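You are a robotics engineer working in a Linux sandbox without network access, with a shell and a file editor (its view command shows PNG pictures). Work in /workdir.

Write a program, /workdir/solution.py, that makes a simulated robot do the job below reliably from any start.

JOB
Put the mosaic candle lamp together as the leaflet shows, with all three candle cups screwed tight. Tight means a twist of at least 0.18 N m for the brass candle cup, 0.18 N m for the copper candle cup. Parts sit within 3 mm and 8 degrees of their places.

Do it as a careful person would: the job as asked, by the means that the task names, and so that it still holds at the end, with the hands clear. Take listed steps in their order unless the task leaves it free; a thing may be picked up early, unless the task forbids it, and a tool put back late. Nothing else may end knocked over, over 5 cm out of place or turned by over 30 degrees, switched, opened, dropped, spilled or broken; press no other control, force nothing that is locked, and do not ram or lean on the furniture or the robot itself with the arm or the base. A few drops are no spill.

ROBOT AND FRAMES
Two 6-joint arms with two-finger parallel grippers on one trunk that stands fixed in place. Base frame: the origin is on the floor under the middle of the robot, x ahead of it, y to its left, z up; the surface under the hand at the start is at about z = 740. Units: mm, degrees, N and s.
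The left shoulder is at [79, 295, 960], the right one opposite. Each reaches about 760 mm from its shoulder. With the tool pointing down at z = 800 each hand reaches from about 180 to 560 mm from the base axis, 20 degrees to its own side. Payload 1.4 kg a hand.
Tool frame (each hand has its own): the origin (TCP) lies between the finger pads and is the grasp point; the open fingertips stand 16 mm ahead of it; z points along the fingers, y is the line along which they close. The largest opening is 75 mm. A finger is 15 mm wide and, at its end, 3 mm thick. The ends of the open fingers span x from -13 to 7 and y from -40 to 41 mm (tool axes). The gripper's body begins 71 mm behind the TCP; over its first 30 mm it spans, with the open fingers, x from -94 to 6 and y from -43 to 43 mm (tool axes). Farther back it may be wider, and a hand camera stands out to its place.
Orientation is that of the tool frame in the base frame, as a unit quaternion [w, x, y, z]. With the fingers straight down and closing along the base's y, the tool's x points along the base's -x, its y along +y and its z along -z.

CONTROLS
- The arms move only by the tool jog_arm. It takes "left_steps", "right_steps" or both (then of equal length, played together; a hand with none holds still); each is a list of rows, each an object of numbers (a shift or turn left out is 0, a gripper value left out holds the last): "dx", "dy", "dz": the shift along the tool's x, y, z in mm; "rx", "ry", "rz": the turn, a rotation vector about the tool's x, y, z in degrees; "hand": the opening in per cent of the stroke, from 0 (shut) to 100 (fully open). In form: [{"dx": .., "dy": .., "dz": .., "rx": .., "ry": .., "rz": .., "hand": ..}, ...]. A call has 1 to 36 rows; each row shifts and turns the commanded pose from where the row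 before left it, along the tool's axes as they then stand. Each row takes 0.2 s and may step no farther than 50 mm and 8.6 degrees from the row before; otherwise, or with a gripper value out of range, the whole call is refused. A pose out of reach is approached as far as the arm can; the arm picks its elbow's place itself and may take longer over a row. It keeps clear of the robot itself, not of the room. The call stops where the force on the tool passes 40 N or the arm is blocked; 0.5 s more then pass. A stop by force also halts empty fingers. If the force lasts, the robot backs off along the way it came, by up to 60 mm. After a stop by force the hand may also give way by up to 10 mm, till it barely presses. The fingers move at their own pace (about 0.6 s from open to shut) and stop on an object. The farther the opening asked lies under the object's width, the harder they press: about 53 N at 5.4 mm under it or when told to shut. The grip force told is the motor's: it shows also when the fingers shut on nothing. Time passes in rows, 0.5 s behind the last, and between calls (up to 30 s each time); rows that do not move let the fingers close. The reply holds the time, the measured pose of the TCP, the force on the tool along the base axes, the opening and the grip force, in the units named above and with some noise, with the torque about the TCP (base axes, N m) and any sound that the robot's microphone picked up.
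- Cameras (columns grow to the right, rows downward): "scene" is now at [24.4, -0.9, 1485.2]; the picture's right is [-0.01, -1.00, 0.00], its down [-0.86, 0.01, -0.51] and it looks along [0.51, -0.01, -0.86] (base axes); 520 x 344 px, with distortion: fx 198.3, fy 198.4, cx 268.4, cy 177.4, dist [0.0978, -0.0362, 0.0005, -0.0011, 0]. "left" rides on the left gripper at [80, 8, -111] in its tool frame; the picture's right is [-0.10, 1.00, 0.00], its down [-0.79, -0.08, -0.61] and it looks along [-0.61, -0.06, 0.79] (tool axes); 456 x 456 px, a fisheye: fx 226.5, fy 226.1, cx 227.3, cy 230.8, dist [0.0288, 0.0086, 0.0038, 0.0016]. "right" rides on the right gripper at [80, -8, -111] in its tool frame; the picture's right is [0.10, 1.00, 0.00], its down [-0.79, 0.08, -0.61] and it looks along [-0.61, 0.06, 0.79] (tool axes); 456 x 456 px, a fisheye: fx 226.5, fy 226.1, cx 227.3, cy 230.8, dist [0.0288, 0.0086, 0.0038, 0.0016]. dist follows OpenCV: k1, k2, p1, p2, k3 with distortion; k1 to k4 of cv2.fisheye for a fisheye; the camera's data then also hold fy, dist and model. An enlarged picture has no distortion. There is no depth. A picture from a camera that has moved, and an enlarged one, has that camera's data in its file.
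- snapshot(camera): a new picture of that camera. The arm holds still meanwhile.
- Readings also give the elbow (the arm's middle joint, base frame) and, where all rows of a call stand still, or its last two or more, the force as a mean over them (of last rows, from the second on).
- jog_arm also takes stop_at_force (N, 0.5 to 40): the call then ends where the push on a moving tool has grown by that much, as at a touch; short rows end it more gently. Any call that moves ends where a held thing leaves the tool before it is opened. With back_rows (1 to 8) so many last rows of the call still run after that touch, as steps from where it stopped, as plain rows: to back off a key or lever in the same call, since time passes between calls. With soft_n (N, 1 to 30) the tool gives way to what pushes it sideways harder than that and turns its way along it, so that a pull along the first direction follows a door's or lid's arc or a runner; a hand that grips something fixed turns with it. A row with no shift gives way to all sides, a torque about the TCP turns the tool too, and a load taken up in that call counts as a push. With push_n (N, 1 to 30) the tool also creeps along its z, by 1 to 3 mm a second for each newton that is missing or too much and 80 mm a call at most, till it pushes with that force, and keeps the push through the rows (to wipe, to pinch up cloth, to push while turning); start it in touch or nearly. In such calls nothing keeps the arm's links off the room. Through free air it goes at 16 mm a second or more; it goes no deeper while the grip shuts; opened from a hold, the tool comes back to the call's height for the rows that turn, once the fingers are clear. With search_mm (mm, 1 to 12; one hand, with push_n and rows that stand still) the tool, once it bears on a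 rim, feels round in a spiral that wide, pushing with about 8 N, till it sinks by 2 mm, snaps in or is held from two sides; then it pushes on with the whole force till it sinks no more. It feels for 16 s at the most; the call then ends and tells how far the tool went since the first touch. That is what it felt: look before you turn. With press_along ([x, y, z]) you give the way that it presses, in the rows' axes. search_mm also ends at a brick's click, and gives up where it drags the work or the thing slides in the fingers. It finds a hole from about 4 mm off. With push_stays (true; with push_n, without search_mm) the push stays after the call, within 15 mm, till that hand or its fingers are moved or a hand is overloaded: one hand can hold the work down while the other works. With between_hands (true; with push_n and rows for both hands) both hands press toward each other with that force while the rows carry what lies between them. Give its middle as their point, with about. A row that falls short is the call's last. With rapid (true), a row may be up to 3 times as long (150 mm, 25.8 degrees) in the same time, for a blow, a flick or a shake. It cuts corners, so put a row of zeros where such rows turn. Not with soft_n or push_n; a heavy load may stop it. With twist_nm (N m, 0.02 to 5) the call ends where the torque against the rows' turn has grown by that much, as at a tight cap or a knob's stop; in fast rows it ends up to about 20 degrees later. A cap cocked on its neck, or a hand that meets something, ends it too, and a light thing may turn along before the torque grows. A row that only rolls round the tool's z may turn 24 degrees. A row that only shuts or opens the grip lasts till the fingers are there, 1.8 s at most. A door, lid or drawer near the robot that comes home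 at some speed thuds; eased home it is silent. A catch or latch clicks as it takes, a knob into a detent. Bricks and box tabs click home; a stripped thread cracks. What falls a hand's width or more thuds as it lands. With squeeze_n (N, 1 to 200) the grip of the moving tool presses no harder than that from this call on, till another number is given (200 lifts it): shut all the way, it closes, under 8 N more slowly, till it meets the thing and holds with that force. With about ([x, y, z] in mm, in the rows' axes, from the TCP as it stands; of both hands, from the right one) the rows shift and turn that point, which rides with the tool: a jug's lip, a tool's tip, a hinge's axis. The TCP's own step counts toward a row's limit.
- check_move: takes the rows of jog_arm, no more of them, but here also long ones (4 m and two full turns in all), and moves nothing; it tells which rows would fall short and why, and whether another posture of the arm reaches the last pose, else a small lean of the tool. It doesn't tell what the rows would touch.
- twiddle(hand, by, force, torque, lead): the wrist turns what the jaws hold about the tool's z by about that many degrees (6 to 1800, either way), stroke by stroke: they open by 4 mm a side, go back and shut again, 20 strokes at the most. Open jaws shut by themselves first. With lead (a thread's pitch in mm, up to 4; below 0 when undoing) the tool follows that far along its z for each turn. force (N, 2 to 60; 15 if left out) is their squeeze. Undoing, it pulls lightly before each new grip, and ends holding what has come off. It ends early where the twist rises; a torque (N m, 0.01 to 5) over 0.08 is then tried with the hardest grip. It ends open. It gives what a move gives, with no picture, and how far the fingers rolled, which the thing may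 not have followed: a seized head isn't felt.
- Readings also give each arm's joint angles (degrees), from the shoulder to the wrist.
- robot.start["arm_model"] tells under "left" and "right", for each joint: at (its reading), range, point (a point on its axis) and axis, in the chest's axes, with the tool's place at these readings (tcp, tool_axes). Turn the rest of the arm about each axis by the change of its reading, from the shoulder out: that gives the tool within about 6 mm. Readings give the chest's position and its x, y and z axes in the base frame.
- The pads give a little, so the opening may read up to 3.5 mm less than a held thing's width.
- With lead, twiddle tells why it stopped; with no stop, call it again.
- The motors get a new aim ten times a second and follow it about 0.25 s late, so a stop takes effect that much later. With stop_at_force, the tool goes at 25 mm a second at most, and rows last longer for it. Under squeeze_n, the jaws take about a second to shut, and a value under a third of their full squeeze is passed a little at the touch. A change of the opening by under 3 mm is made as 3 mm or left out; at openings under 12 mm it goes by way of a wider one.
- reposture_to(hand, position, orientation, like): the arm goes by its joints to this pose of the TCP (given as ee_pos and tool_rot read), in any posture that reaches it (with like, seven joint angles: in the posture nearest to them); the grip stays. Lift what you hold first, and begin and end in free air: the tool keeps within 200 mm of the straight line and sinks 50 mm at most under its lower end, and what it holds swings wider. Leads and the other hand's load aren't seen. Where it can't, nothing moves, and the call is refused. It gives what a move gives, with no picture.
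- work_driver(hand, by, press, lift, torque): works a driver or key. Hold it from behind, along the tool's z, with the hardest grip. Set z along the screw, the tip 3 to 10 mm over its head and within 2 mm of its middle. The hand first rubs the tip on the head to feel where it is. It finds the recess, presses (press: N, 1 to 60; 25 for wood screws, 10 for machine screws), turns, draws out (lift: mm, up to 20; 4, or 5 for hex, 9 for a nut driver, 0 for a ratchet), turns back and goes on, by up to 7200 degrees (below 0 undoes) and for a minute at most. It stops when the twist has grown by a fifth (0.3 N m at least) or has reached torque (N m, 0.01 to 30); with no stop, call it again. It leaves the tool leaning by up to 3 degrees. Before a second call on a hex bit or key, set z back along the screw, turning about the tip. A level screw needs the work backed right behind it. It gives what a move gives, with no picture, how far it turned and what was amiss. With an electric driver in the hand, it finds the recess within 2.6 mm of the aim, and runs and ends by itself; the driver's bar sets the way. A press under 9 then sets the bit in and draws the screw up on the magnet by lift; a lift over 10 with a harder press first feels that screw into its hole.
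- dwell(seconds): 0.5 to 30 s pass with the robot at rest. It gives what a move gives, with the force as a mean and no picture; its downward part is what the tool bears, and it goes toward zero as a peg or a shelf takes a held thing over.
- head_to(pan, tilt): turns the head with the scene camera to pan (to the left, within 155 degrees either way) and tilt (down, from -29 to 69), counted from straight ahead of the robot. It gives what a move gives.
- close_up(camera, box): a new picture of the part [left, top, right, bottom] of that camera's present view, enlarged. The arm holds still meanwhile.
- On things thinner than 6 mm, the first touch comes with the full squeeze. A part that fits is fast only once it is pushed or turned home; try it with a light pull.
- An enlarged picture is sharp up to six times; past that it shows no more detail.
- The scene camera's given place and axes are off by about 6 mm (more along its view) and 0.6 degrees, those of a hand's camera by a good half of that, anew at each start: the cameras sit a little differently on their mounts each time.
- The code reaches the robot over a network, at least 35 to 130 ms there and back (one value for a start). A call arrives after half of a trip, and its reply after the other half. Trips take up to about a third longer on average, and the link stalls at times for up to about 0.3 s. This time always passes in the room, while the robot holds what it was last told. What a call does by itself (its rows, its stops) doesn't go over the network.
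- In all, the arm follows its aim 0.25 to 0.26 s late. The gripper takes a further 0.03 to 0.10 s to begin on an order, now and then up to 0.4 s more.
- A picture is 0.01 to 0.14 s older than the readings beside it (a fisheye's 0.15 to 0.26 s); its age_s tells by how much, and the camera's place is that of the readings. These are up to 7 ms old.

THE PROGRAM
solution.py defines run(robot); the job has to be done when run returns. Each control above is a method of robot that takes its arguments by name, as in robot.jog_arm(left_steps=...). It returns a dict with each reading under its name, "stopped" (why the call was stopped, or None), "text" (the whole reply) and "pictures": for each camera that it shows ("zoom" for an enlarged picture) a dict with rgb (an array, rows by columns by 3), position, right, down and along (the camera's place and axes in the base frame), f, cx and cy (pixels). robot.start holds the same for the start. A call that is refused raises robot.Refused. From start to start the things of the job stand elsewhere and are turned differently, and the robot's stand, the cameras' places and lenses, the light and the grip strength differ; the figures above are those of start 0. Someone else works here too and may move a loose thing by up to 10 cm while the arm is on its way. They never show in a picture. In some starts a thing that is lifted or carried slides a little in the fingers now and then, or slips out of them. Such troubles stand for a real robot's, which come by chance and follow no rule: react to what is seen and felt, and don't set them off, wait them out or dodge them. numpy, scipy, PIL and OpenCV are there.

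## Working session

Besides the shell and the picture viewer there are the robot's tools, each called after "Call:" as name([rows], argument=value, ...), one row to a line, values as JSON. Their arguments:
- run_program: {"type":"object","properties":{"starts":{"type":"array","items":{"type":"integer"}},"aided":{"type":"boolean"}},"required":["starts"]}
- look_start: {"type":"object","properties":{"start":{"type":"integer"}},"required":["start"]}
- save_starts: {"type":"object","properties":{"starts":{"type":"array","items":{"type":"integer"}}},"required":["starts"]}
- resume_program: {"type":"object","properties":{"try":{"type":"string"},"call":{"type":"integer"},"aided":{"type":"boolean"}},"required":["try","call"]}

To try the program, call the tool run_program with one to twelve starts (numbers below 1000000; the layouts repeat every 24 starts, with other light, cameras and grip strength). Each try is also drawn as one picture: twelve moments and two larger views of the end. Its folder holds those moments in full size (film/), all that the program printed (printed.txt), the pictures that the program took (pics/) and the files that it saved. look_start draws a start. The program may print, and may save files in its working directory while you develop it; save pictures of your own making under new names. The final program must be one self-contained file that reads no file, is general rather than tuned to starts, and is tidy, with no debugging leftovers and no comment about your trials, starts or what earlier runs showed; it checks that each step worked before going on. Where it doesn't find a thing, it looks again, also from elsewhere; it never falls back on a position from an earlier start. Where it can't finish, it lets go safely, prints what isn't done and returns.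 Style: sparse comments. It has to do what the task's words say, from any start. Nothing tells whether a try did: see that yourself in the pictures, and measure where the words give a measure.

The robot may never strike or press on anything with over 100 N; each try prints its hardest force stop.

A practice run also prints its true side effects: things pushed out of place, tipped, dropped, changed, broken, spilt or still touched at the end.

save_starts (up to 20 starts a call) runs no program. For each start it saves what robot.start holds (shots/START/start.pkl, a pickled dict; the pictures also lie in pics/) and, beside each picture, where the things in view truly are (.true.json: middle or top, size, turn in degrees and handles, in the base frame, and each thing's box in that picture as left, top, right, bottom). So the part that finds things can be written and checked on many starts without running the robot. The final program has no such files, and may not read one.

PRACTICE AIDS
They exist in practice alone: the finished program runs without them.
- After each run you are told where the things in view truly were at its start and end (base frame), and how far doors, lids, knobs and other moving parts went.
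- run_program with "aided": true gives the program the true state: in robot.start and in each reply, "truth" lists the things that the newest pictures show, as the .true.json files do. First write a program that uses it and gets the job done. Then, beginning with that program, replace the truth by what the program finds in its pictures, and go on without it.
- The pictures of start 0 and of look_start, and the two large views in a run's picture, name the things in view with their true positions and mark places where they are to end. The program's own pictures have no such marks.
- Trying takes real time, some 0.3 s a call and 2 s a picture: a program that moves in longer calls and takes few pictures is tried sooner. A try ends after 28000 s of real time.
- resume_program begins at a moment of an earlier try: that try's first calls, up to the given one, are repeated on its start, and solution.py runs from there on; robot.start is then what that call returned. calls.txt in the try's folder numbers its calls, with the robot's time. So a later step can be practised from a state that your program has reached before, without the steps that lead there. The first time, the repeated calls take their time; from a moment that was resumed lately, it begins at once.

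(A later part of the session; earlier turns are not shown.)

```bash
cd /workdir; cat src/10_base.py src/20_shapes.py src/60_things.py
```

```text
"""Assembles the mosaic candle lamp with two soft arms, guided by the cameras."""
import collections
import contextlib
import functools
import itertools

import cv2
import numpy as np
from scipy.spatial import ConvexHull
from scipy.spatial.transform import Rotation

TABLE = 740.0
SIDE = {"left": 1, "right": -1}
EX, EY, EZ = np.eye(3)
rad, deg, norm = np.radians, np.degrees, np.linalg.norm


class Trouble(Exception):
    """A step did not work; it may be tried again."""


MISHAPS = Trouble, ValueError, IndexError, RuntimeError, cv2.error


# ---------------------------------------------------------------- poses (4 x 4)

def unit(v):
    return v / (norm(v, axis=-1, keepdims=True) + 1e-12)


def pose(p=(0, 0, 0), R=np.eye(3)):
    p, R = np.asarray(p, float), np.asarray(R, float)
    T = np.zeros(np.broadcast_shapes(p.shape[:-1], R.shape[:-2]) + (4, 4))
    T[..., :3, :3], T[..., :3, 3], T[..., 3, 3] = R, p, 1
    return T


def spin(axis, angle):
    """Turn about the x, y or z axis (0, 1, 2), in radians."""
    c, s = np.cos(angle), np.sin(angle)
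    T = np.tile(np.eye(4), np.shape(angle) + (1, 1))
    i, j = (axis + 1) % 3, (axis + 2) % 3
    T[..., i, i], T[..., i, j], T[..., j, i], T[..., j, j] = c, -s, s, c
    return T


def inv(T):
    R = np.swapaxes(T[..., :3, :3], -1, -2)
    return pose(-(R @ T[..., :3, 3:])[..., 0], R)


def apply(T, X):
    return np.asarray(X, float) @ np.swapaxes(T[..., :3, :3], -1, -2) + (T[..., None, :3, 3] if T.ndim > 2 else T[:3, 3])


def rotvec(T):
    return Rotation.from_matrix(T[..., :3, :3]).as_rotvec()


def nudge(x, pivot):
    """Motion that turns by x[3:] about the pivot and shifts by x[:3]."""
    R = Rotation.from_rotvec(x[3:]).as_matrix()
    return pose(pivot + x[:3] - R @ pivot, R)


def twist(T, pivot):
    return np.r_[apply(T, pivot) - pivot, rotvec(T)]


def between(A, B, t):
    t = np.asarray(t, float)[..., None]
    return pose(A[:3, 3] + t * (B - A)[:3, 3], A[:3, :3] @ Rotation.from_rotvec(t * rotvec(inv(A) @ B)).as_matrix())


def swing(a, b):
    """Shortest rotation vector from direction a to direction b."""
    return unit(np.cross(a, b)) * np.arccos(np.clip(a @ b, -1, 1))


def lean(T):
    return deg(np.arccos(np.clip(T[2, 2], -1, 1)))


def heading(v):
    return np.arctan2(v[..., 1], v[..., 0])


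def wrap(a, period=2 * np.pi):
    return (a + period / 2) % period - period / 2


def up(z):
    return pose(np.multiply.outer(z, EZ))


# ---------------------------------------------------------------- arm kinematics

Q_LOW, Q_HIGH = rad([-148, -88, 2, -88, 2, -118]), rad([173, 118, 175, 88, 178, 118])
UPPER_ARM, FOREARM, ELBOW_BEND = 264.0, np.hypot(245, 60), np.arctan2(60, 245)
TOOL = pose([166.3, 0, -44]) @ spin(1, np.pi / 2)
DOWN = spin(1, np.pi)


def shoulder(side):
    return np.array([60.0, 300 * side, 960])


def frames(side, q):
    """Frames of the six joints, then of the tool."""
    F = [pose(shoulder(side)) @ spin(2, -side * q[..., 0])]
    for offset, axis, angle in (([20, 0, 0], 1, q[..., 1]), ([0, 0, UPPER_ARM], 1, q[..., 2] - np.pi / 2),
                                ([245, 0, 60], 1, q[..., 3]), ([74, 0, 0], 2, side * (q[..., 4] - np.pi / 2)),
                                ([0, 0, 0], 0, -side * q[..., 5])):
        F.append(F[-1] @ pose(offset) @ spin(axis, angle))
    return F + [F[-1] @ TOOL]


def joints(side, T, error=None):
    """Joint angles for tool poses, and the room left to the nearest limit in degrees."""
    x, y, z = (T[..., :3, k] for k in range(3))
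    w = T[..., :3, 3] - 44 * x - 166.3 * z - shoulder(side)
    pan = heading(w)
    c, s = np.cos(pan), np.sin(pan)
    pitch = np.arctan2(-z[..., 2], z[..., 0] * c + z[..., 1] * s)
    yaw = np.arcsin(np.clip(z[..., 1] * c - z[..., 0] * s, -1, 1))
    out, high = np.hypot(w[..., 0], w[..., 1]) - 20 - 74 * np.cos(pitch), w[..., 2] + 74 * np.sin(pitch)
    cos = (out ** 2 + high ** 2 - UPPER_ARM ** 2 - FOREARM ** 2) / (2 * UPPER_ARM * FOREARM)
    bend = np.arccos(np.clip(cos, -1, 1))
    lift = np.arctan2(out, high) - np.arctan2(FOREARM * np.sin(bend), UPPER_ARM + FOREARM * np.cos(bend))
    top = np.stack([np.sin(pitch) * c, np.sin(pitch) * s, np.cos(pitch)], -1)
    roll = np.arctan2(-(y * top).sum(-1), -(x * top).sum(-1))
    elbow = bend + ELBOW_BEND
    q = np.stack([-side * pan, lift, elbow, pitch + np.pi / 2 - lift - elbow, np.pi / 2 + side * yaw, side * roll], -1)
    if error:
        q = q - error(q - error(q))
        bend = q[..., 2] - ELBOW_BEND
    room = deg(np.minimum(q - Q_LOW, Q_HIGH - q).min(-1))
    return q, np.minimum(room, np.minimum(deg(bend) - 10, 25 + 100 * (1 - cos)) - 1000 * np.maximum(cos - 1, 0))


def aimed(yaw, tilt):
    """Tool attitude: fingers down, then swung toward the heading yaw by tilt."""
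    return spin(2, yaw) @ spin(1, -tilt) @ DOWN


# ---------------------------------------------------------------- shapes

def box_corners(low, high):
    return np.where(np.indices((2, 2, 2)).reshape(3, -1).T, high, low)


class Lathe:
    """Turned part. The outline runs anticlockwise in (radius, height, mark); a mark of 1 is a
    ring that shows, 0 shows only on the silhouette, -1 is never relied on."""

    def __init__(self, *outline):
        outline = np.array(outline, float)
        self.P, self.mark = outline[:, :2], outline[:, 2]
        step = np.roll(self.P, -1, 0) - self.P
        self.length, self.normal = norm(step, axis=1), unit(step[:, ::-1] * [1, -1])
        (_, z0), (r, z1) = self.P.min(0), self.P.max(0)
        self.low, self.high = np.array([-r, -r, z0]), np.array([r, r, z1])
        grid = np.zeros((int((z1 - z0) * 5) + 12, int(r * 5) + 12), np.uint8)
        cv2.fillPoly(grid, [np.round((self.P - [0, z0 - 1]) * 80).astype(np.int32)], 1, shift=4)
        self.grid = cv2.erode(grid, np.ones((3, 3), np.uint8)) > 0
        rings = [apply(spin(2, np.linspace(0, 2 * np.pi, 21)), [[r, 0, z]])[:, 0] for r, z in self.P]
        self.pieces = [np.vstack([rings[i - 1], rings[i]]) for i in range(len(rings)) if self.normal[i - 1, 0] > .05]

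    def inside(self, X):
        i = ((X[..., 2] - self.low[2] + 1) * 5 + .5).astype(int).clip(0, self.grid.shape[0] - 1)
        j = (np.hypot(X[..., 0], X[..., 1]) * 5 + .5).astype(int).clip(0, self.grid.shape[1] - 1)
        return self.grid[i, j]

    def edges(self, eye, step):
        """Points and tangents of the rings and silhouette lines seen from the eye."""
        away, toward = np.hypot(eye[0], eye[1]) + 1e-9, heading(eye)
        out = [np.zeros((0, 6))]
        for i, (r, z) in enumerate(self.P):
            n, m, j = self.normal[i], self.normal[i - 1], (i + 1) % len(self.P)
            if r > 1 and self.mark[i] >= 0:
                a = np.linspace(0, 2 * np.pi, max(16, int(2 * np.pi * r / step)), endpoint=False)
                u = away * np.cos(a - toward) - r
                f, g = n[0] * u + n[1] * (eye[2] - z) > 0, m[0] * u + m[1] * (eye[2] - z) > 0
                a = a[f | g if self.mark[i] else f ^ g]
                out.append(np.c_[r * np.cos(a), r * np.sin(a), 0 * a + z, -np.sin(a), np.cos(a), 0 * a])
            if n[0] > .05 and max(self.mark[i], self.mark[j]) >= 0:
                cos = (r - n[1] * (eye[2] - z) / n[0]) / away
                count = int(self.length[i] / step + .5)
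                if abs(cos) < .97 and count:
                    rr, zz = (self.P[i] + np.outer((np.arange(count) + .5) / count, self.P[j] - self.P[i])).T
                    for a in (toward + np.arccos(cos), toward - np.arccos(cos)):
                        along = [-n[1] * np.cos(a), -n[1] * np.sin(a), n[0]]
                        out.append(np.c_[rr * np.cos(a), rr * np.sin(a), zz, np.tile(along, (count, 1))])
        return np.vstack(out)


class Block:
    """Box, maybe with a square hole down its middle; axes names the directions of its useful edges."""

    def __init__(self, low, high, hole=0, axes=(0, 1, 2)):
        self.low, self.high, self.hole, self.axes = np.array(low, float), np.array(high, float), hole, axes
        self.pieces = [box_corners(self.low, self.high)]

    def inside(self, X):
        solid = ((X > self.low + .25) & (X < self.high - .25)).all(-1)
        return solid & (np.abs(X[..., :2]).max(-1) > self.hole + .25) if self.hole else solid

    def edges(self, eye, step):
        boxes = [(self.low, self.high, self.axes)]
        if self.hole:
            boxes.append((np.r_[-self.hole, -self.hole, self.high[2]], np.r_[self.hole, self.hole, self.high[2]], (0, 1)))
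        out = []
        for low, high, axes in boxes:
            for k in axes:
                i, j = (k + 1) % 3, (k + 2) % 3
                count = max(2, int((high - low)[k] / step))
                for a in {low[i], high[i]}:
                    for b in {low[j], high[j]}:
                        line = np.zeros((count, 6))
                        line[:, i], line[:, j], line[:, 3 + k] = a, b, 1
                        line[:, k] = np.linspace(low[k] + 1, high[k] - 1, count)
                        out.append(line)
        return np.vstack(out)


class Wire:
    """Outline that hides nothing."""

    def __init__(self, corners):
        self.P, self.low, self.high = corners, corners.min(0), corners.max(0)

    def inside(self, X):
        return np.zeros(X.shape[:-1], bool)

    def edges(self, eye, step):
        return np.array([(*p, *unit(b - a)) for a, b in zip(self.P, self.P[1:]) for p in np.linspace(a, b, 9)[1::2]])


def hides(shape, X, eye):
    """Which points lie behind the shape, both in the shape's frame."""
    d = unit(eye - X) + 1e-9
    a, b = (shape.low - X) / d, (shape.high - X) / d
    near, far = np.maximum(np.minimum(a, b).max(1), .5), np.minimum(np.maximum(a, b).min(1), norm(eye - X, axis=1))
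    hit = far > near
    t = near[hit, None] + (far - near)[hit, None] * np.linspace(0, 1, 48)
    hit[hit] = shape.inside(X[hit, None] + d[hit, None] * t[..., None]).any(1)
    return hit


FINGERTIP = np.array([(-23.7, 0, -9.3), (-16, 0, 2.4), (-10.5, 0, 8.9), (-6, 0, 13.4), (0, 0, 15.4), (7, 0, 14.6), (7, 1.9, 15.4), (7, 2.8, 13.9),
                      (7, 3.4, 8.9), (7, 4.1, 3.1), (7, 5.4, -4.9), (7, 6.7, -11.6), (7, 8.2, -15.9), (7, 11.5, -23.6)])
ARM_REACH = 95.0
HERE = np.eye(4)
BAR_END = Lathe((0, 0, 0), (16, 0, 0), (16, 11, 0), (15.2, 12, 1), (0, 12, 0))
STUD = Lathe((0, 12, -1), (3.8, 12, 0), (3.8, 15, 0), (2.9, 15, -1), (2.9, 24.3, 0), (2.3, 25, 1), (0, 25, 0))
FOOT_BASE = Lathe((0, 0, 0), (72, 0, 0), (72, 7, 0), (68, 11.5, 0), (45, 19, 0), (22, 25, 0), (22, 32, 1), (0, 32, 0))
ROD_SQUARE = Block((-4, -4, 32), (4, 4, 114), axes=(2,))
ROD_ROUND = Lathe((0, 114, -1), (3.9, 114, 0), (3.9, 171.5, 0), (3.1, 172.5, 1), (0, 172.5, 0))
SHAPES = {
    "foot": [(FOOT_BASE, HERE), (ROD_SQUARE, HERE), (ROD_ROUND, HERE)],
    "bell": [(Lathe((6, 0, 1), (20.8, 0, 0), (20.8, 7, 0), (21.6, 8.5, 0), (20.8, 9.3, 1), (13.4, 18.5, 0), (13.9, 26, 1), (6, 26, 1)), HERE)],
    "ball": [(Lathe((6, 0, 1), (13.1, 0, 0), (21.7, 8, 0), (22.9, 10.5, 1), (25.2, 16, 0), (25.2, 28, 0), (22.9, 33.5, 1), (21.7, 36, 1),
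                    (13.1, 44, 1), (6, 44, 1)), HERE)],
    "bar": [(Block((-15, -16, 0), (15, 16, 12), hole=4.4), HERE)]
    + [(Block((x, -7.3, 0), (x + 66, 7.3, 11.6), axes=(0,)), HERE) for x in (-81, 15)]
    + [(shape, pose([x, 0, 0])) for x in (-ARM_REACH, ARM_REACH) for shape in (BAR_END, STUD)],
    "column": [(Lathe((4.2, 0, 1), (14, 0, 0), (14, 9, 1), (9.2, 14, 1), (9.2, 31, 0), (14, 36, 0), (14, 45, 1), (4.2, 45, 1)), HERE)],
    "pan": [(Lathe((4.2, 0, 0), (28.8, 0, 0), (29.3, 10.5, 0), (29.9, 11.2, 0), (29.1, 12, 0), (27, 12, 0), (26.1, 4, -1), (4.2, 4, 1)), HERE)],
    "cup": [(Lathe((4, 0, 1), (12.9, 0, 1), (12.9, 31, 0), (14.2, 34, 1), (10.8, 34, 1), (10, 30, -1), (10, 16, -1), (3.3, 16, -1)), HERE)],
    "candle": [(Lathe((0, 0, 0), (9.1, 0, 0), (9.1, 39.5, 0), (.7, 43.5, -1), (.7, 48, 0), (0, 48, 0)), HERE)],
    "shade": [(Lathe((21, 0, -1), (24.2, 0, 0), (24.7, 10, 0), (28, 20, 0), (29.6, 30, 0), (30.1, 38, 0), (29.4, 46, 0), (27.4, 56, 0),
                     (23.9, 66, 0), (22.2, 72, 0), (22.8, 80, 1), (18.8, 80, 1), (22, 40, -1)), HERE)],
    "leaflet": [(Block((-4, -222, 0), (30, 222, 315)), spin(1, rad(30))), (Block((0, -222, 0), (210, 222, 15)), HERE)],
}
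EXTENT = {kind: (np.min([T[:3, 3] + s.low for s, T in parts], 0), np.max([T[:3, 3] + s.high for s, T in parts], 0))
          for kind, parts in SHAPES.items()}
HEIGHT = {kind: high[2] for kind, (_, high) in EXTENT.items()}


# ---------------------------------------------------------------- things, and looking at them

PLAY = np.square([.8, .8, 1, *rad([.12, .12, .12])])


class Thing:
    """A part. Its seat is its pose on what carries it: an arm, another part, or else its own
    place (x, y, turn) on the table."""

    def __init__(self, belief, kind, colour):
        self.belief, self.kind, self.colour = belief, kind, colour
        self.slot, self.seat, self.carrier, self.fitted = belief.add(np.zeros(3), np.ones(3)), HERE, None, False
        self.bound_for, self.grips_tried = None, collections.Counter()

    def __str__(self):
        return f"{self.colour} {self.kind}"

    def put(self, base, seat=HERE, doubt=2):
        self.seat, self.carrier = seat, None
        self.belief.reset(self.slot, [*base[:2, 3], heading(base[:3, 0])], 0)
        self.loosen(doubt)

    def loosen(self, doubt):
        turns = .02 if self.lying or self.kind == "bar" else .002 * (self.kind == "foot")
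        self.belief.P[self.slot, self.slot] += np.square([doubt, doubt, doubt * turns])

    def model(self, x):
        return pose([x[0], x[1], TABLE]) @ spin(2, x[2]) @ self.seat

    @property
    def T(self):
        if self.carrier is None:
            return self.model(self.belief.x[self.slot])
        return (self.carrier.tool if isinstance(self.carrier, Arm) else self.carrier.T) @ self.seat

    @property
    def bodies(self):
        return solids(self.kind, self.T)

    @property
    def middle(self):
        return apply(self.T, [0, 0, HEIGHT[self.kind] / 2])

    @property
    def lying(self):
        return abs(self.T[2, 2]) < .9

    @property
    def raised(self):
        return self.T[2, 3] > TABLE + 45

    def corners(self, margin=0):
        low, high = EXTENT[self.kind]
        return apply(self.T, box_corners(low - margin, high + margin))

    def spread(self, view, pivot):
        """How the thing's pose in the view depends on the belief, and how uncertain it is."""
        H = self.belief.slopes(self.slot, self.model, pivot) - self.belief.slopes(view.slot, view.model, pivot)
        return H, H @ self.belief.P @ H.T + np.diag(PLAY)


class Fingers(Thing):
    """An arm's own fingertips, which show how its camera sits."""

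    def __init__(self, arm):
        self.belief, self.slot, self.carrier = arm.rig.belief, arm.slot, None
        self.model = functools.partial(true_tool, arm.side, arm.q)
        self.wires = [Wire((FINGERTIP + [0, arm.gap / 2, 0]) * [1, side, 1]) for side in (1, -1)]

    def learn(self, arm):
        view = arm.close_up(apply(self.T, np.vstack([wire.P for wire in self.wires]) * 1.15))
        view.screens = ()
        fit = Sighting([view], self, [(wire, self.T) for wire in self.wires], self.T[:3, 3], search=7)
        if fit.match > .5 and fit.surprise < 5:
            fit.accept()


class Sighting(Fit):
    """Fit of bodies that go with a thing to views taken from one place."""

    def __init__(self, views, thing, bodies, pivot, others=(), search=0, start=HERE):
        for view in views:
            view.T = view.model(thing.belief.x[view.slot])
        self.thing, (self.H, self.spread) = thing, thing.spread(views[0], pivot)
        super().__init__(views, bodies, pivot, self.spread, search, others, start=start)
        self.found, self.left = twist(self.M, pivot), np.linalg.inv(self.info / 4 + self.prior)
        self.surprise = np.sqrt(self.found @ self.prior @ self.found)

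    def accept(self):
        """Learns from the fit, and gives the thing's pose just as it was seen."""
        view, belief = self.views[0], self.thing.belief
        seen = inv(view.T) @ self.M @ self.thing.T
        belief.learn(self.H, self.spread, self.found, self.left)
        return view.model(belief.x[view.slot]) @ seen
```

```bash
cd /workdir; cat src/70_plan.py
```

```text
# ---------------------------------------------------------------- choosing grips and places

NEVER = 1e3
TRAIL = 150.0  # a towed bar swings about a point this far behind the hand
TURNS = spin(2, rad(np.arange(0, 360, 10.0)))
TURNS_LYING = rad([-110, -50, 0, 50, 110, 180])
# The leaflet's steps: part, colour, side of the lamp, height of its seat, height of what it has to pass over.
STEPS = [("bell", "brass", 0, 32, 173), ("ball", "painted", 0, 58, 173), ("bar", "brass", 0, 102, 173), ("column", "brass", 0, 114, 173),
         ("pan", "brass", 1, 114, 127), ("pan", "brass", -1, 114, 127), ("pan", "brass", 0, 159, 173),
         ("cup", "brass", 1, 118, 127), ("cup", "brass", -1, 118, 127), ("cup", "copper", 0, 163, 173),
         ("candle", "white", 1, 134, 152), ("candle", "white", -1, 134, 152), ("candle", "white", 0, 179, 197),
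         ("shade", "blue", 1, 118, 182), ("shade", "blue", -1, 118, 182), ("shade", "red", 0, 163, 227)]
# Per kind: height on the part, the point along the finger that meets it, and the width there.
HOLDS = {
    "foot": [(60, 0, 8), (90, 0, 8), (104, 0, 8)],
    "bell": [(5, 11, 43)],
    "ball": [(22, 0, 50), (24, 10, 50)],
    "bar": [(6, 11, 32)],
    "column": [(22, 0, 28), (40, 9, 28)],
    "pan": [(7, 11, 59.5)],
    "cup": [(22, 8, 27)],
    "candle": [(32, 9, 18), (35, 12, 18)],
    "shade": [(39, 0, 60), (76, 9, 45)],
}
# Tilts of the hand with which a part may go onto the lamp: least, best, most.
FITTING_TILT = {"bell": (-30, -22, -15), "ball": (-30, -20, -10), "bar": (-15, -5, 0), "column": (-10, 5, 30), "pan": (-15, 0, 35),
                "candle": (-15, 0, 42), "shade": (-10, 10, 60)}


class Grip:
    """A way of holding a part: T is the tool's pose in the part's frame."""

    def __init__(self, T, width, cost=0.0, fitting=NEVER, spare=14):
        self.T, self.width, self.cost, self.fitting = T, width, cost, fitting
        self.opening, self.key = min(width + spare, STROKE), T.round(1).tobytes()


class Move:
    """One carrying of a part: hold is the tool's pose on the part, place the tool's pose at the end,
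    goal the part's."""

    def __init__(self, cost, arm, grip, hold, place, goal, final=False):
        self.cost, self.arm, self.grip, self.hold, self.place, self.goal, self.final = cost, arm, grip, hold, place, goal, final


def pinch(height, tilt, depth, middle=1):
    return up(height) @ aimed(0, rad(tilt)) @ pose([-middle, 0, -depth])


def off_floor(T, floor=2):
    return up(max(0, floor - (apply(T, FINGER_SPHERES[:, :3])[:, 2] - FINGER_SPHERES[:, 3]).min())) @ T


def grips(kind):
    out = [Grip(pinch(27, 0, 0, 0), 28, 0, 0)] if kind == "cup" else []
    low, best, high = FITTING_TILT.get(kind, (0, 0, -1))
    for k, (height, depth, width) in enumerate(HOLDS[kind]):
        for tilt in {best, -30, -15, 0, 15, 30, 42, 48, 53, 57, 61, 66, 72}:
            fitting = abs(tilt - best) / 25 if k == 0 and low <= tilt <= high else NEVER
            out.append(Grip(off_floor(pinch(height, tilt, depth)), width, k + abs(tilt) / 100, fitting))
    return out


def lying_grips(kind):
    if kind in ("bar", "pan"):
        return []
    height, _, width = HOLDS[kind][0]
    depth, length = 12 if kind == "candle" else 8, HEIGHT[kind]
    out = [Grip(pinch(height, way * tilt, depth), width, abs(tilt - 90) / 200, spare=20)
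           for tilt in (140, 125, 110, 90, 70, 55, 48, 44, 40) for way in (1, -1)]
    out += [Grip(pinch(length / 2 + way * (length / 2 - 8), tilt - way * 90, 11), width, 2, spare=26)
            for tilt in (46, 52, 55, 58) for way in (1, -1)]
    if kind == "cup":
        ends = up(length / 2) @ spin(1, -np.pi / 2)
        out += [Grip(ends @ spin(2, turn) @ pinch(0, tilt, depth), length, 1.5) for tilt in (0, 25, 45, 54) for turn in rad([-90, 90])]
    return out


def towing_grips():
    """Grips on the bar's +x end: by the disc, or else by the stud."""
    end = pose([ARM_REACH, 0, 0])
    return [Grip(end @ spin(2, rad(turn + flip)) @ off_floor(pinch(6, tilt, 11)), 32, abs(turn) / 60)
            for turn in (-30, -15, 0, 15, 30) for flip in (0, 180) for tilt in (15, 30, 42, 50)] + [
        Grip(end @ turn @ off_floor(pinch(19, tilt, 11), 14), 8, 2) for turn in TURNS[::2] for tilt in (30, 42, 50, 56)]


def raking_grips():
    """Shut fingertips set into a pan. Rolling the hand lifts its camera off the table, so that it can reach farther."""
    return [Grip(pose([-5, 0, 0]) @ off_floor(aimed(0, rad(tilt)) @ spin(2, rad(roll)) @ up(-15), 4), 0, abs(roll) / 30, spare=0)
            for tilt, rolls in ((42, [0]), (50, [0]), (56, [-35, 35]), (61, [-50, 50]), (65, [-62, 62])) for roll in rolls]


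def likenesses(kind, T):
    """Poses that a part at T may be taken to have, and what each costs."""
    if kind == "bar":
        return T @ TURNS[::18], np.zeros(2)
    if abs(T[2, 2]) > .9:
        return T @ TURNS, np.abs(wrap(np.arange(0, 360, 10), 90)) / 30 * (kind == "foot")
    return T @ spin(2, heading(T[2, :2])) @ TURNS[::18], np.zeros(2)


def effort(arm, tools, opening, rows, lifts, care=1):
    """Cost of having the tool at each of these poses and at these heights above them."""
    cost, hand = np.full(len(tools), NEVER), hand_spheres(opening)
    poses = up(np.array(lifts, float))[:, None] @ tools
    ok = np.flatnonzero(joints(arm.side, poses)[1].min(0) > -12)
    ok = ok[over_table(carried(hand, tools[ok])) > 1] if len(ok) else ok
    if len(ok):
        q, room = arm.solve(poses[:, ok])
        room = room.min(0)
        ok, q, room = ok[room > 0], q[:, room > 0], room[room > 0]
    if len(ok):
        S = np.concatenate([carried(hand, poses[:, ok].reshape(-1, 4, 4)), forearm(arm.side, q.reshape(-1, 6))], 1)
        clear = clearance(S, np.vstack([rows, parked(-arm.side)]), 16).reshape(len(lifts), -1).min(0)
        cost[ok] = np.where(clear > 0, care * 25 / (np.minimum(room, 30) + 3) + 12 / (clear.clip(0) + 2), NEVER)
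    return cost


def lifts_for(kind):
    return np.linspace(0, 140 if kind == "foot" else 100, 4)


def across(T):
    """The foot's pose, counted so that its x is the one of its four directions that runs most nearly left."""
    return T @ spin(2, np.pi / 2 + wrap(heading(T[:3, 0]), np.pi / 2) - heading(T[:3, 0]))


def lamp_room(T):
    """The floor space that the finished lamp takes."""
    return np.array([(*T[:2, 3], heading(across(T)[:3, 0]), a, 0, r, TABLE, 1000) for a, r in ((0, 76), (ARM_REACH, 36))])


def lamp_blocks(T):
    return np.vstack([blocks("foot", T, 5)] + [blocks(kind, across(T) @ pose([side * ARM_REACH, 0, z]), 5) for kind, _, side, z, _ in STEPS])


def awkwardness(T):
    return ((T[0, 3] - 288) / 25) ** 2 + (T[1, 3] / 40) ** 2 + (deg(wrap(heading(T[:3, 0]), np.pi / 2)) / 22) ** 2


def hand_space(tools):
    """Blocks round a hand at these poses, to keep other things out of."""
    return np.array([(*apply(T, X)[:2], 0, 0, 0, r, TABLE, 1000)
                     for T in tools for X, r in (([0, 0, 0], 35), ([-44, 0, -90], 65), ([86, 0, -120], 25))])


class Planner:
    """Knows what is where, and finds ways through it."""

    def __init__(self, rig):
        self.rig, self.things, self.leaflets, self.foot, self.site, self.rim = rig, [], [], None, None, None

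    def loose(self):
        return [thing for thing in self.things if thing.carrier is None and not thing.fitted and thing is not self.foot]

    def lamp(self):
        return [thing for thing in self.things if thing.fitted]

    def rows(self, skip=(), close=()):
        rows = [ROBOT_BODY] + [blocks("leaflet", T, 12) for T in self.leaflets]
        rows += [blocks(thing.kind, thing.T, 1 if thing in close else 5) for thing in self.things
                 if thing not in skip and not isinstance(thing.carrier, Arm)]
        return np.vstack(rows)

    def touched(self, S, things):
        return [thing for thing in things if clearance(S, blocks(thing.kind, thing.T, 5), 10).min() < 4]

    def inland(self, kind, poses):
        """How far within the table's edge a part would lie at these poses."""
        return -(apply(poses, SKIN[kind][:, :3])[..., :2] @ self.rim[:, :2].T + self.rim[:, 2]).max((-1, -2))

    def ways(self, thing):
        return grips(thing.kind) + ([] if thing.T[2, 2] > .9 and thing.carrier is None else lying_grips(thing.kind))

    def holds(self, kind, T, ways, rows, wanted=True, entry=None, askew=(0,)):
        """Per arm and grip, the cost of holding a part at T and the best tool pose for it."""
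        rows = np.vstack([rows, blocks(kind, T, 1)])
        lifts = np.linspace(0, entry, 5) if entry else lifts_for(kind)
        poses, extra = likenesses(kind, T)
        extra, turns = np.add.outer(np.abs(askew) / 4, extra).ravel(), spin(2, rad(askew))[:, None]
        costs, best = np.full((2, len(ways)), NEVER), np.zeros((2, len(ways), 4, 4))
        for a, g in np.argwhere(np.broadcast_to(wanted, costs.shape)):
            tools = poses @ ways[g].T
            pads = pose(apply(tools, [[0, 0, 9]])[:, 0])
            tools = (pads @ turns @ inv(pads) @ tools).reshape(-1, 4, 4)
            cost = effort(self.rig.arms[a], tools, ways[g].opening, rows, lifts, 2 if entry else 1) + extra
            costs[a, g], best[a, g] = cost.min(), tools[cost.argmin()]
        return costs, best

    def spots(self, thing, keep_out):
        """Free places for a part, well within reach and spread out."""
        turns = TURNS[:18:3] if thing.kind == "bar" else TURNS[:1]
        grid = np.stack(np.meshgrid(np.arange(240, 570, 20), np.arange(-460, 470, 20), TABLE), -1).reshape(-1, 3)
        poses = (pose(grid)[:, None] @ turns).reshape(-1, 4, 4)
        room = clearance(carried(SKIN[thing.kind], poses), np.vstack([self.rows([thing]), lamp_room(self.site), *keep_out]), 60)
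        room[self.inland(thing.kind, poses) < 20] = 0
        away = norm(np.abs(poses[:, :2, 3]) - [340, 230], axis=1)
        out = []
        for k in np.argsort(away / 5 - room):
            if room[k] > 14 and all(norm(poses[k, :2, 3] - T[:2, 3]) > 65 for T in out):
                out.append(poses[k])
        lying = [T @ spin(2, heading(shoulder(side) - T[:3, 3]) + turn) @ resting(thing.kind, pitch)
                 for pitch in PITCHES[thing.kind] if pitch % 180 and thing.T[2, 2] < .9
                 for side in SIDE.values() for T in [T for T in out if side * T[1, 3] > 0][:8 if side * thing.T[1, 3] > 0 else 2]
                 for turn in TURNS_LYING]
        return out[:26] + lying

    def carry(self, thing, target=None, entry=None, keep_out=()):
        """The next move that brings a part to the target on the lamp, maybe by way of the table.
        Without a target the part is only got out of the way."""
        kind, ways, rows, moves = thing.kind, self.ways(thing), self.rows([thing], self.lamp() if thing.raised else ()), []
        if thing.carrier is None:
            straight = self.holds(kind, thing.T, ways, rows)
            skew = self.holds(kind, thing.T, ways, rows, askew=(0, -10, 10, -20, 20)) if thing.lying else straight
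        else:
            ways.append(Grip(inv(thing.seat), thing.carrier.gap + 2))
            costs = np.full((2, len(ways)), NEVER)
            costs[self.rig.arms.index(thing.carrier), -1] = 0
            straight = skew = costs, np.broadcast_to(thing.carrier.tool, costs.shape + (4, 4))
        toll, last = np.array([(grip.cost + 4, grip.fitting) for grip in ways]).T

        def offer(costs, places, goal, final=False):
            here, picks = straight if goal[2, 2] > .9 else skew
            here = here + [[3 * thing.grips_tried[arm.name, grip.key] for grip in ways] for arm in self.rig.arms]
            a, g = np.unravel_index((here + costs).argmin(), costs.shape)
            moves.append(Move((here + costs)[a, g], self.rig.arms[a], ways[g], inv(thing.T) @ picks[a, g], places[a, g], goal, final))

        if target is None:
            rows = np.vstack([rows, lamp_blocks(self.site)])
        else:
            fits, places = self.holds(kind, target, ways, self.rows([thing], self.lamp()), last < NEVER, entry)
            last = last + fits
            offer(toll + last, places, target, True)
        spots = [] if skew[0].min() >= NEVER or moves and moves[0].cost < last.min() + 13 else self.spots(thing, keep_out)
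        if spots:
            wanted = ((skew[0] < NEVER) | (last < NEVER)).any(0) | (thing.T[2, 2] < .9)
            there, places = map(np.array, zip(*[self.holds(kind, T, ways, rows, wanted) for T in spots]))
            finish = (there + toll + last).min((1, 2)) + [NEVER * (T[2, 2] < .9) for T in spots]
            legs = (there[:, None] + there + toll).min((2, 3))
            for _ in range(2):
                finish = np.minimum(finish, (legs + finish).min(1))
            for k, T in enumerate(spots):
                offer(there[k] + toll + min(finish[k], 200 if thing.carrier else NEVER), places[k], T)
        best = min(moves, key=lambda move: move.cost, default=None)
        return best if best and best.cost < NEVER else None

    def crowding(self, thing):
        """The fewest neighbours that keep the hands from a part, and the space that has to be cleared."""
        others, ways = [other for other in self.loose() if other is not thing], self.ways(thing)
        costs, tools = self.holds(thing.kind, thing.T, ways, self.rows(self.loose()), askew=(0, -20, 20) if thing.lying else (0,))
        options = []
        for a, g in np.argwhere(costs < NEVER):
            found = self.touched(carried(hand_spheres(ways[g].opening), up(lifts_for(thing.kind)) @ tools[a, g]), others)
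            if found:
                options.append((costs[a, g] + 4 * len(found), found, hand_space([tools[a, g]])))
        return min(options, key=lambda option: option[0], default=(0, [], None))[1:]

    def trapped(self):
        """Parts that could not be reached any more once the lamp stands."""
        rows = np.vstack([self.rows(self.things), lamp_blocks(self.site)])
        return [thing for thing in self.loose() if norm((thing.T - self.site)[:2, 3]) < 240 and thing.kind != "bar"
                and self.holds(thing.kind, thing.T, self.ways(thing), rows)[0].min() > 6]

    def drag(self, thing, ways, paths, costs):
        """The best way to slide a part along one of the paths, the things in its way, and the space it needs."""
        kind, loose, lifts = thing.kind, [other for other in self.loose() if other is not thing], lifts_for(thing.kind)
        fixed, start = self.rows([thing, *loose]), paths[0][0]
        poses, extra = (start[None], 0) if kind == "bar" else likenesses(kind, start)
        rows = fixed if kind == "pan" else np.vstack([fixed, blocks(kind, start)])
        starts = []
        for arm, grip in itertools.product(self.rig.arms, ways):
            cost = effort(arm, poses @ grip.T, grip.opening, rows, lifts) + extra
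            cost += grip.cost + 3 * thing.grips_tried[arm.name, grip.key]
            starts += [(cost[k], arm, grip, inv(start) @ poses[k] @ grip.T) for k in np.argsort(cost)[:3] if cost[k] < NEVER]
        starts = sorted(starts, key=lambda each: each[0])[:14]
        spaces = [np.vstack([blocks(kind, T)[0] + [0, 0, 0, 0, 0, 9 * (kind == "bar"), 0, 0] for T in path]
                            + ([lamp_room(path[-1])] if kind == "foot" else [])) for path in paths]
        skins = [carried(SKIN[other.kind], other.T[None]) for other in loose]
        blockers = [{other for other, S in zip(loose, skins) if clearance(S, space, 30)[0] < 16} for space in spaces]
        best = (NEVER, None, [], None)
        for k in np.argsort([cost + 4 * len(found) for cost, found in zip(costs, blockers)]) if starts else ():
            if costs[k] + 4 * len(blockers[k]) + starts[0][0] + 2 > best[0]:
                break
            clear = clearance(carried(SKIN[kind], paths[k]), fixed)
            for cost, arm, grip, hold in starts if clear.min() >= min(5, clear[0]) else ():
                tools = paths[k] @ hold
                cost += costs[k] + effort(arm, tools[-1:], grip.opening, fixed, lifts)[0]
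                if cost < best[0] and effort(arm, tools[1:-1:2], grip.width, fixed, [0]).max() < NEVER:
                    S = carried(hand_spheres(grip.opening), np.vstack([tools, up(lifts) @ tools[0], up(lifts) @ tools[-1]]))
                    found = blockers[k] | set(self.touched(S, loose))
                    if cost + 4 * len(found) < best[0]:
                        move = Move(cost, arm, grip, inv(thing.T) @ tools[0], tools[1:], paths[k][-1] @ inv(start) @ thing.T)
                        best = (cost + 4 * len(found), move, [other for other in loose if other in found], np.vstack([spaces[k], hand_space(tools)]))
        return best

    def drag_foot(self, foot):
        """Plans to slide the foot to where both arms can work on the lamp from above."""
        T = foot.T
        goals = [pose([x, y, TABLE]) @ spin(2, heading(T[:3, 0]) + rad(turn))
                 for x in (270, 290, 310, 330) for y in range(-120, 121, 30) for turn in range(-45, 46, 15)]
        goals = sorted((goal for goal in goals if self.inland("foot", goal) > 4), key=awkwardness)[:140]
        paths = [between(T, goal, np.linspace(0, 1, 12)) for goal in goals]
        return self.drag(foot, grips("foot"), paths, [awkwardness(goal) for goal in goals])[1:]

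    def drag_bar(self, bar):
        """Plans to tow the bar by one end to where a hand can get at its middle."""
        ways, plans = grips("bar"), []
        holds = np.array([turn @ grip.T for grip in ways for turn in TURNS[::18]])
        tolls = np.repeat([5 * (grip.fitting >= NEVER) + grip.cost for grip in ways], 2)
        for start in bar.T @ TURNS[::18]:
            paths, costs = [], []
            for angle, length in itertools.product(rad(np.arange(-105, 106, 15)), range(60, 330, 40)):
                pulled = np.linspace(0, length, 12)
                turned = angle - 2 * np.arctan(np.tan(angle / 2) * np.exp(-pulled / TRAIL))
                path = start @ pose(np.outer(pulled, [np.cos(angle), np.sin(angle), 0]) + EX * ARM_REACH) @ spin(2, turned) @ pose(-EX * ARM_REACH)
                tools = up(np.array([[0], [100]])) @ path[-1] @ holds
                room = np.max([joints(arm.side, tools)[1].min(0) for arm in self.rig.arms], 0)
                cost = np.where(room > 8, 25 / room.clip(8, 30) + tolls, NEVER).min()
                if cost < NEVER and min(clearance(carried(SKIN["bar"], path[-1:]), lamp_room(self.site))[0], self.inland("bar", path[-1])) > 15:
                    paths.append(path)
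                    costs.append(cost + length / 100)
            plans += [self.drag(bar, towing_grips(), paths, costs)] if paths else []
        return min(plans, key=lambda plan: plan[0], default=(0, None, [], None))[1:]

    def drag_pan(self, pan):
        """Plans to rake a pan in to where a hand can close round it."""
        rows = np.vstack([self.rows(self.loose()), lamp_room(self.site)])
        goals = [pose(apply(spin(2, heading(shoulder(side) - pan.middle) + rad(turn)), EX * length)) @ pan.T
                 for side in SIDE.values() for turn in (-20, 0, 20) for length in (60, 100, 140)]
        costs = [self.holds("pan", T, grips("pan"), rows)[0].min() + norm(T - pan.T) / 100 + NEVER * (self.inland("pan", T) < 20) for T in goals]
        return self.drag(pan, raking_grips(), [between(pan.T, T, np.linspace(0, 1, 12)) for T in goals], costs)[1:]

    def route(self, arm, goal, opening):
        """Joint angles through which the arm gets to the goal, well over everything on the table."""
        rows = np.vstack([self.rows(), parked(-arm.side), (500, 0, 0, 900, 900, 0, TABLE, TABLE + (80 if self.things else 175))])
        spheres = hand_spheres(opening)
        if arm.load:
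            spheres = np.vstack([spheres, carried(SKIN[arm.load.kind], arm.load.seat)])

        def clear(a, b):
            q = np.linspace(a, b, int(deg(np.abs(b - a).max()) / 2.5) + 2)
            tools = true_tool(arm.side, q, arm.errors)
            return clearance(np.concatenate([carried(spheres, tools), forearm(arm.side, q)], 1), rows, 16).min()

        folds = [rad([0, -back, back * fold, 0, 0, 0]) for back in (5, 10, 17, 25, 35, 50) for fold in (0, .6, 1.2)]
        ends = []
        for q in (arm.q, goal):
            raised, room = arm.solve(pose([[out, 0, z] for z in (0, 30, 70) for out in (0, 40)][1:]) @ true_tool(arm.side, q, arm.errors))
            least = min(clear(q, q) - 1.5, 12)
            vias = [via for via in (*(q + folds), *raised[room > 0]) if (via > Q_LOW).all() and clear(q, via) >= least]
            ends.append([(0, q, least)] + [(norm(via - q), via, 12) for via in vias])
        pairs = sorted(itertools.product(*ends), key=lambda pair: pair[0][0] + pair[1][0])
        for floor in (6, 0):
            for (_, a, least_a), (_, b, least_b) in pairs:
                if clear(a, b) >= max(min(least_a, least_b), floor):
                    return [a, b, goal]
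        raise Trouble(f"no free way for the {arm.name} arm")
```

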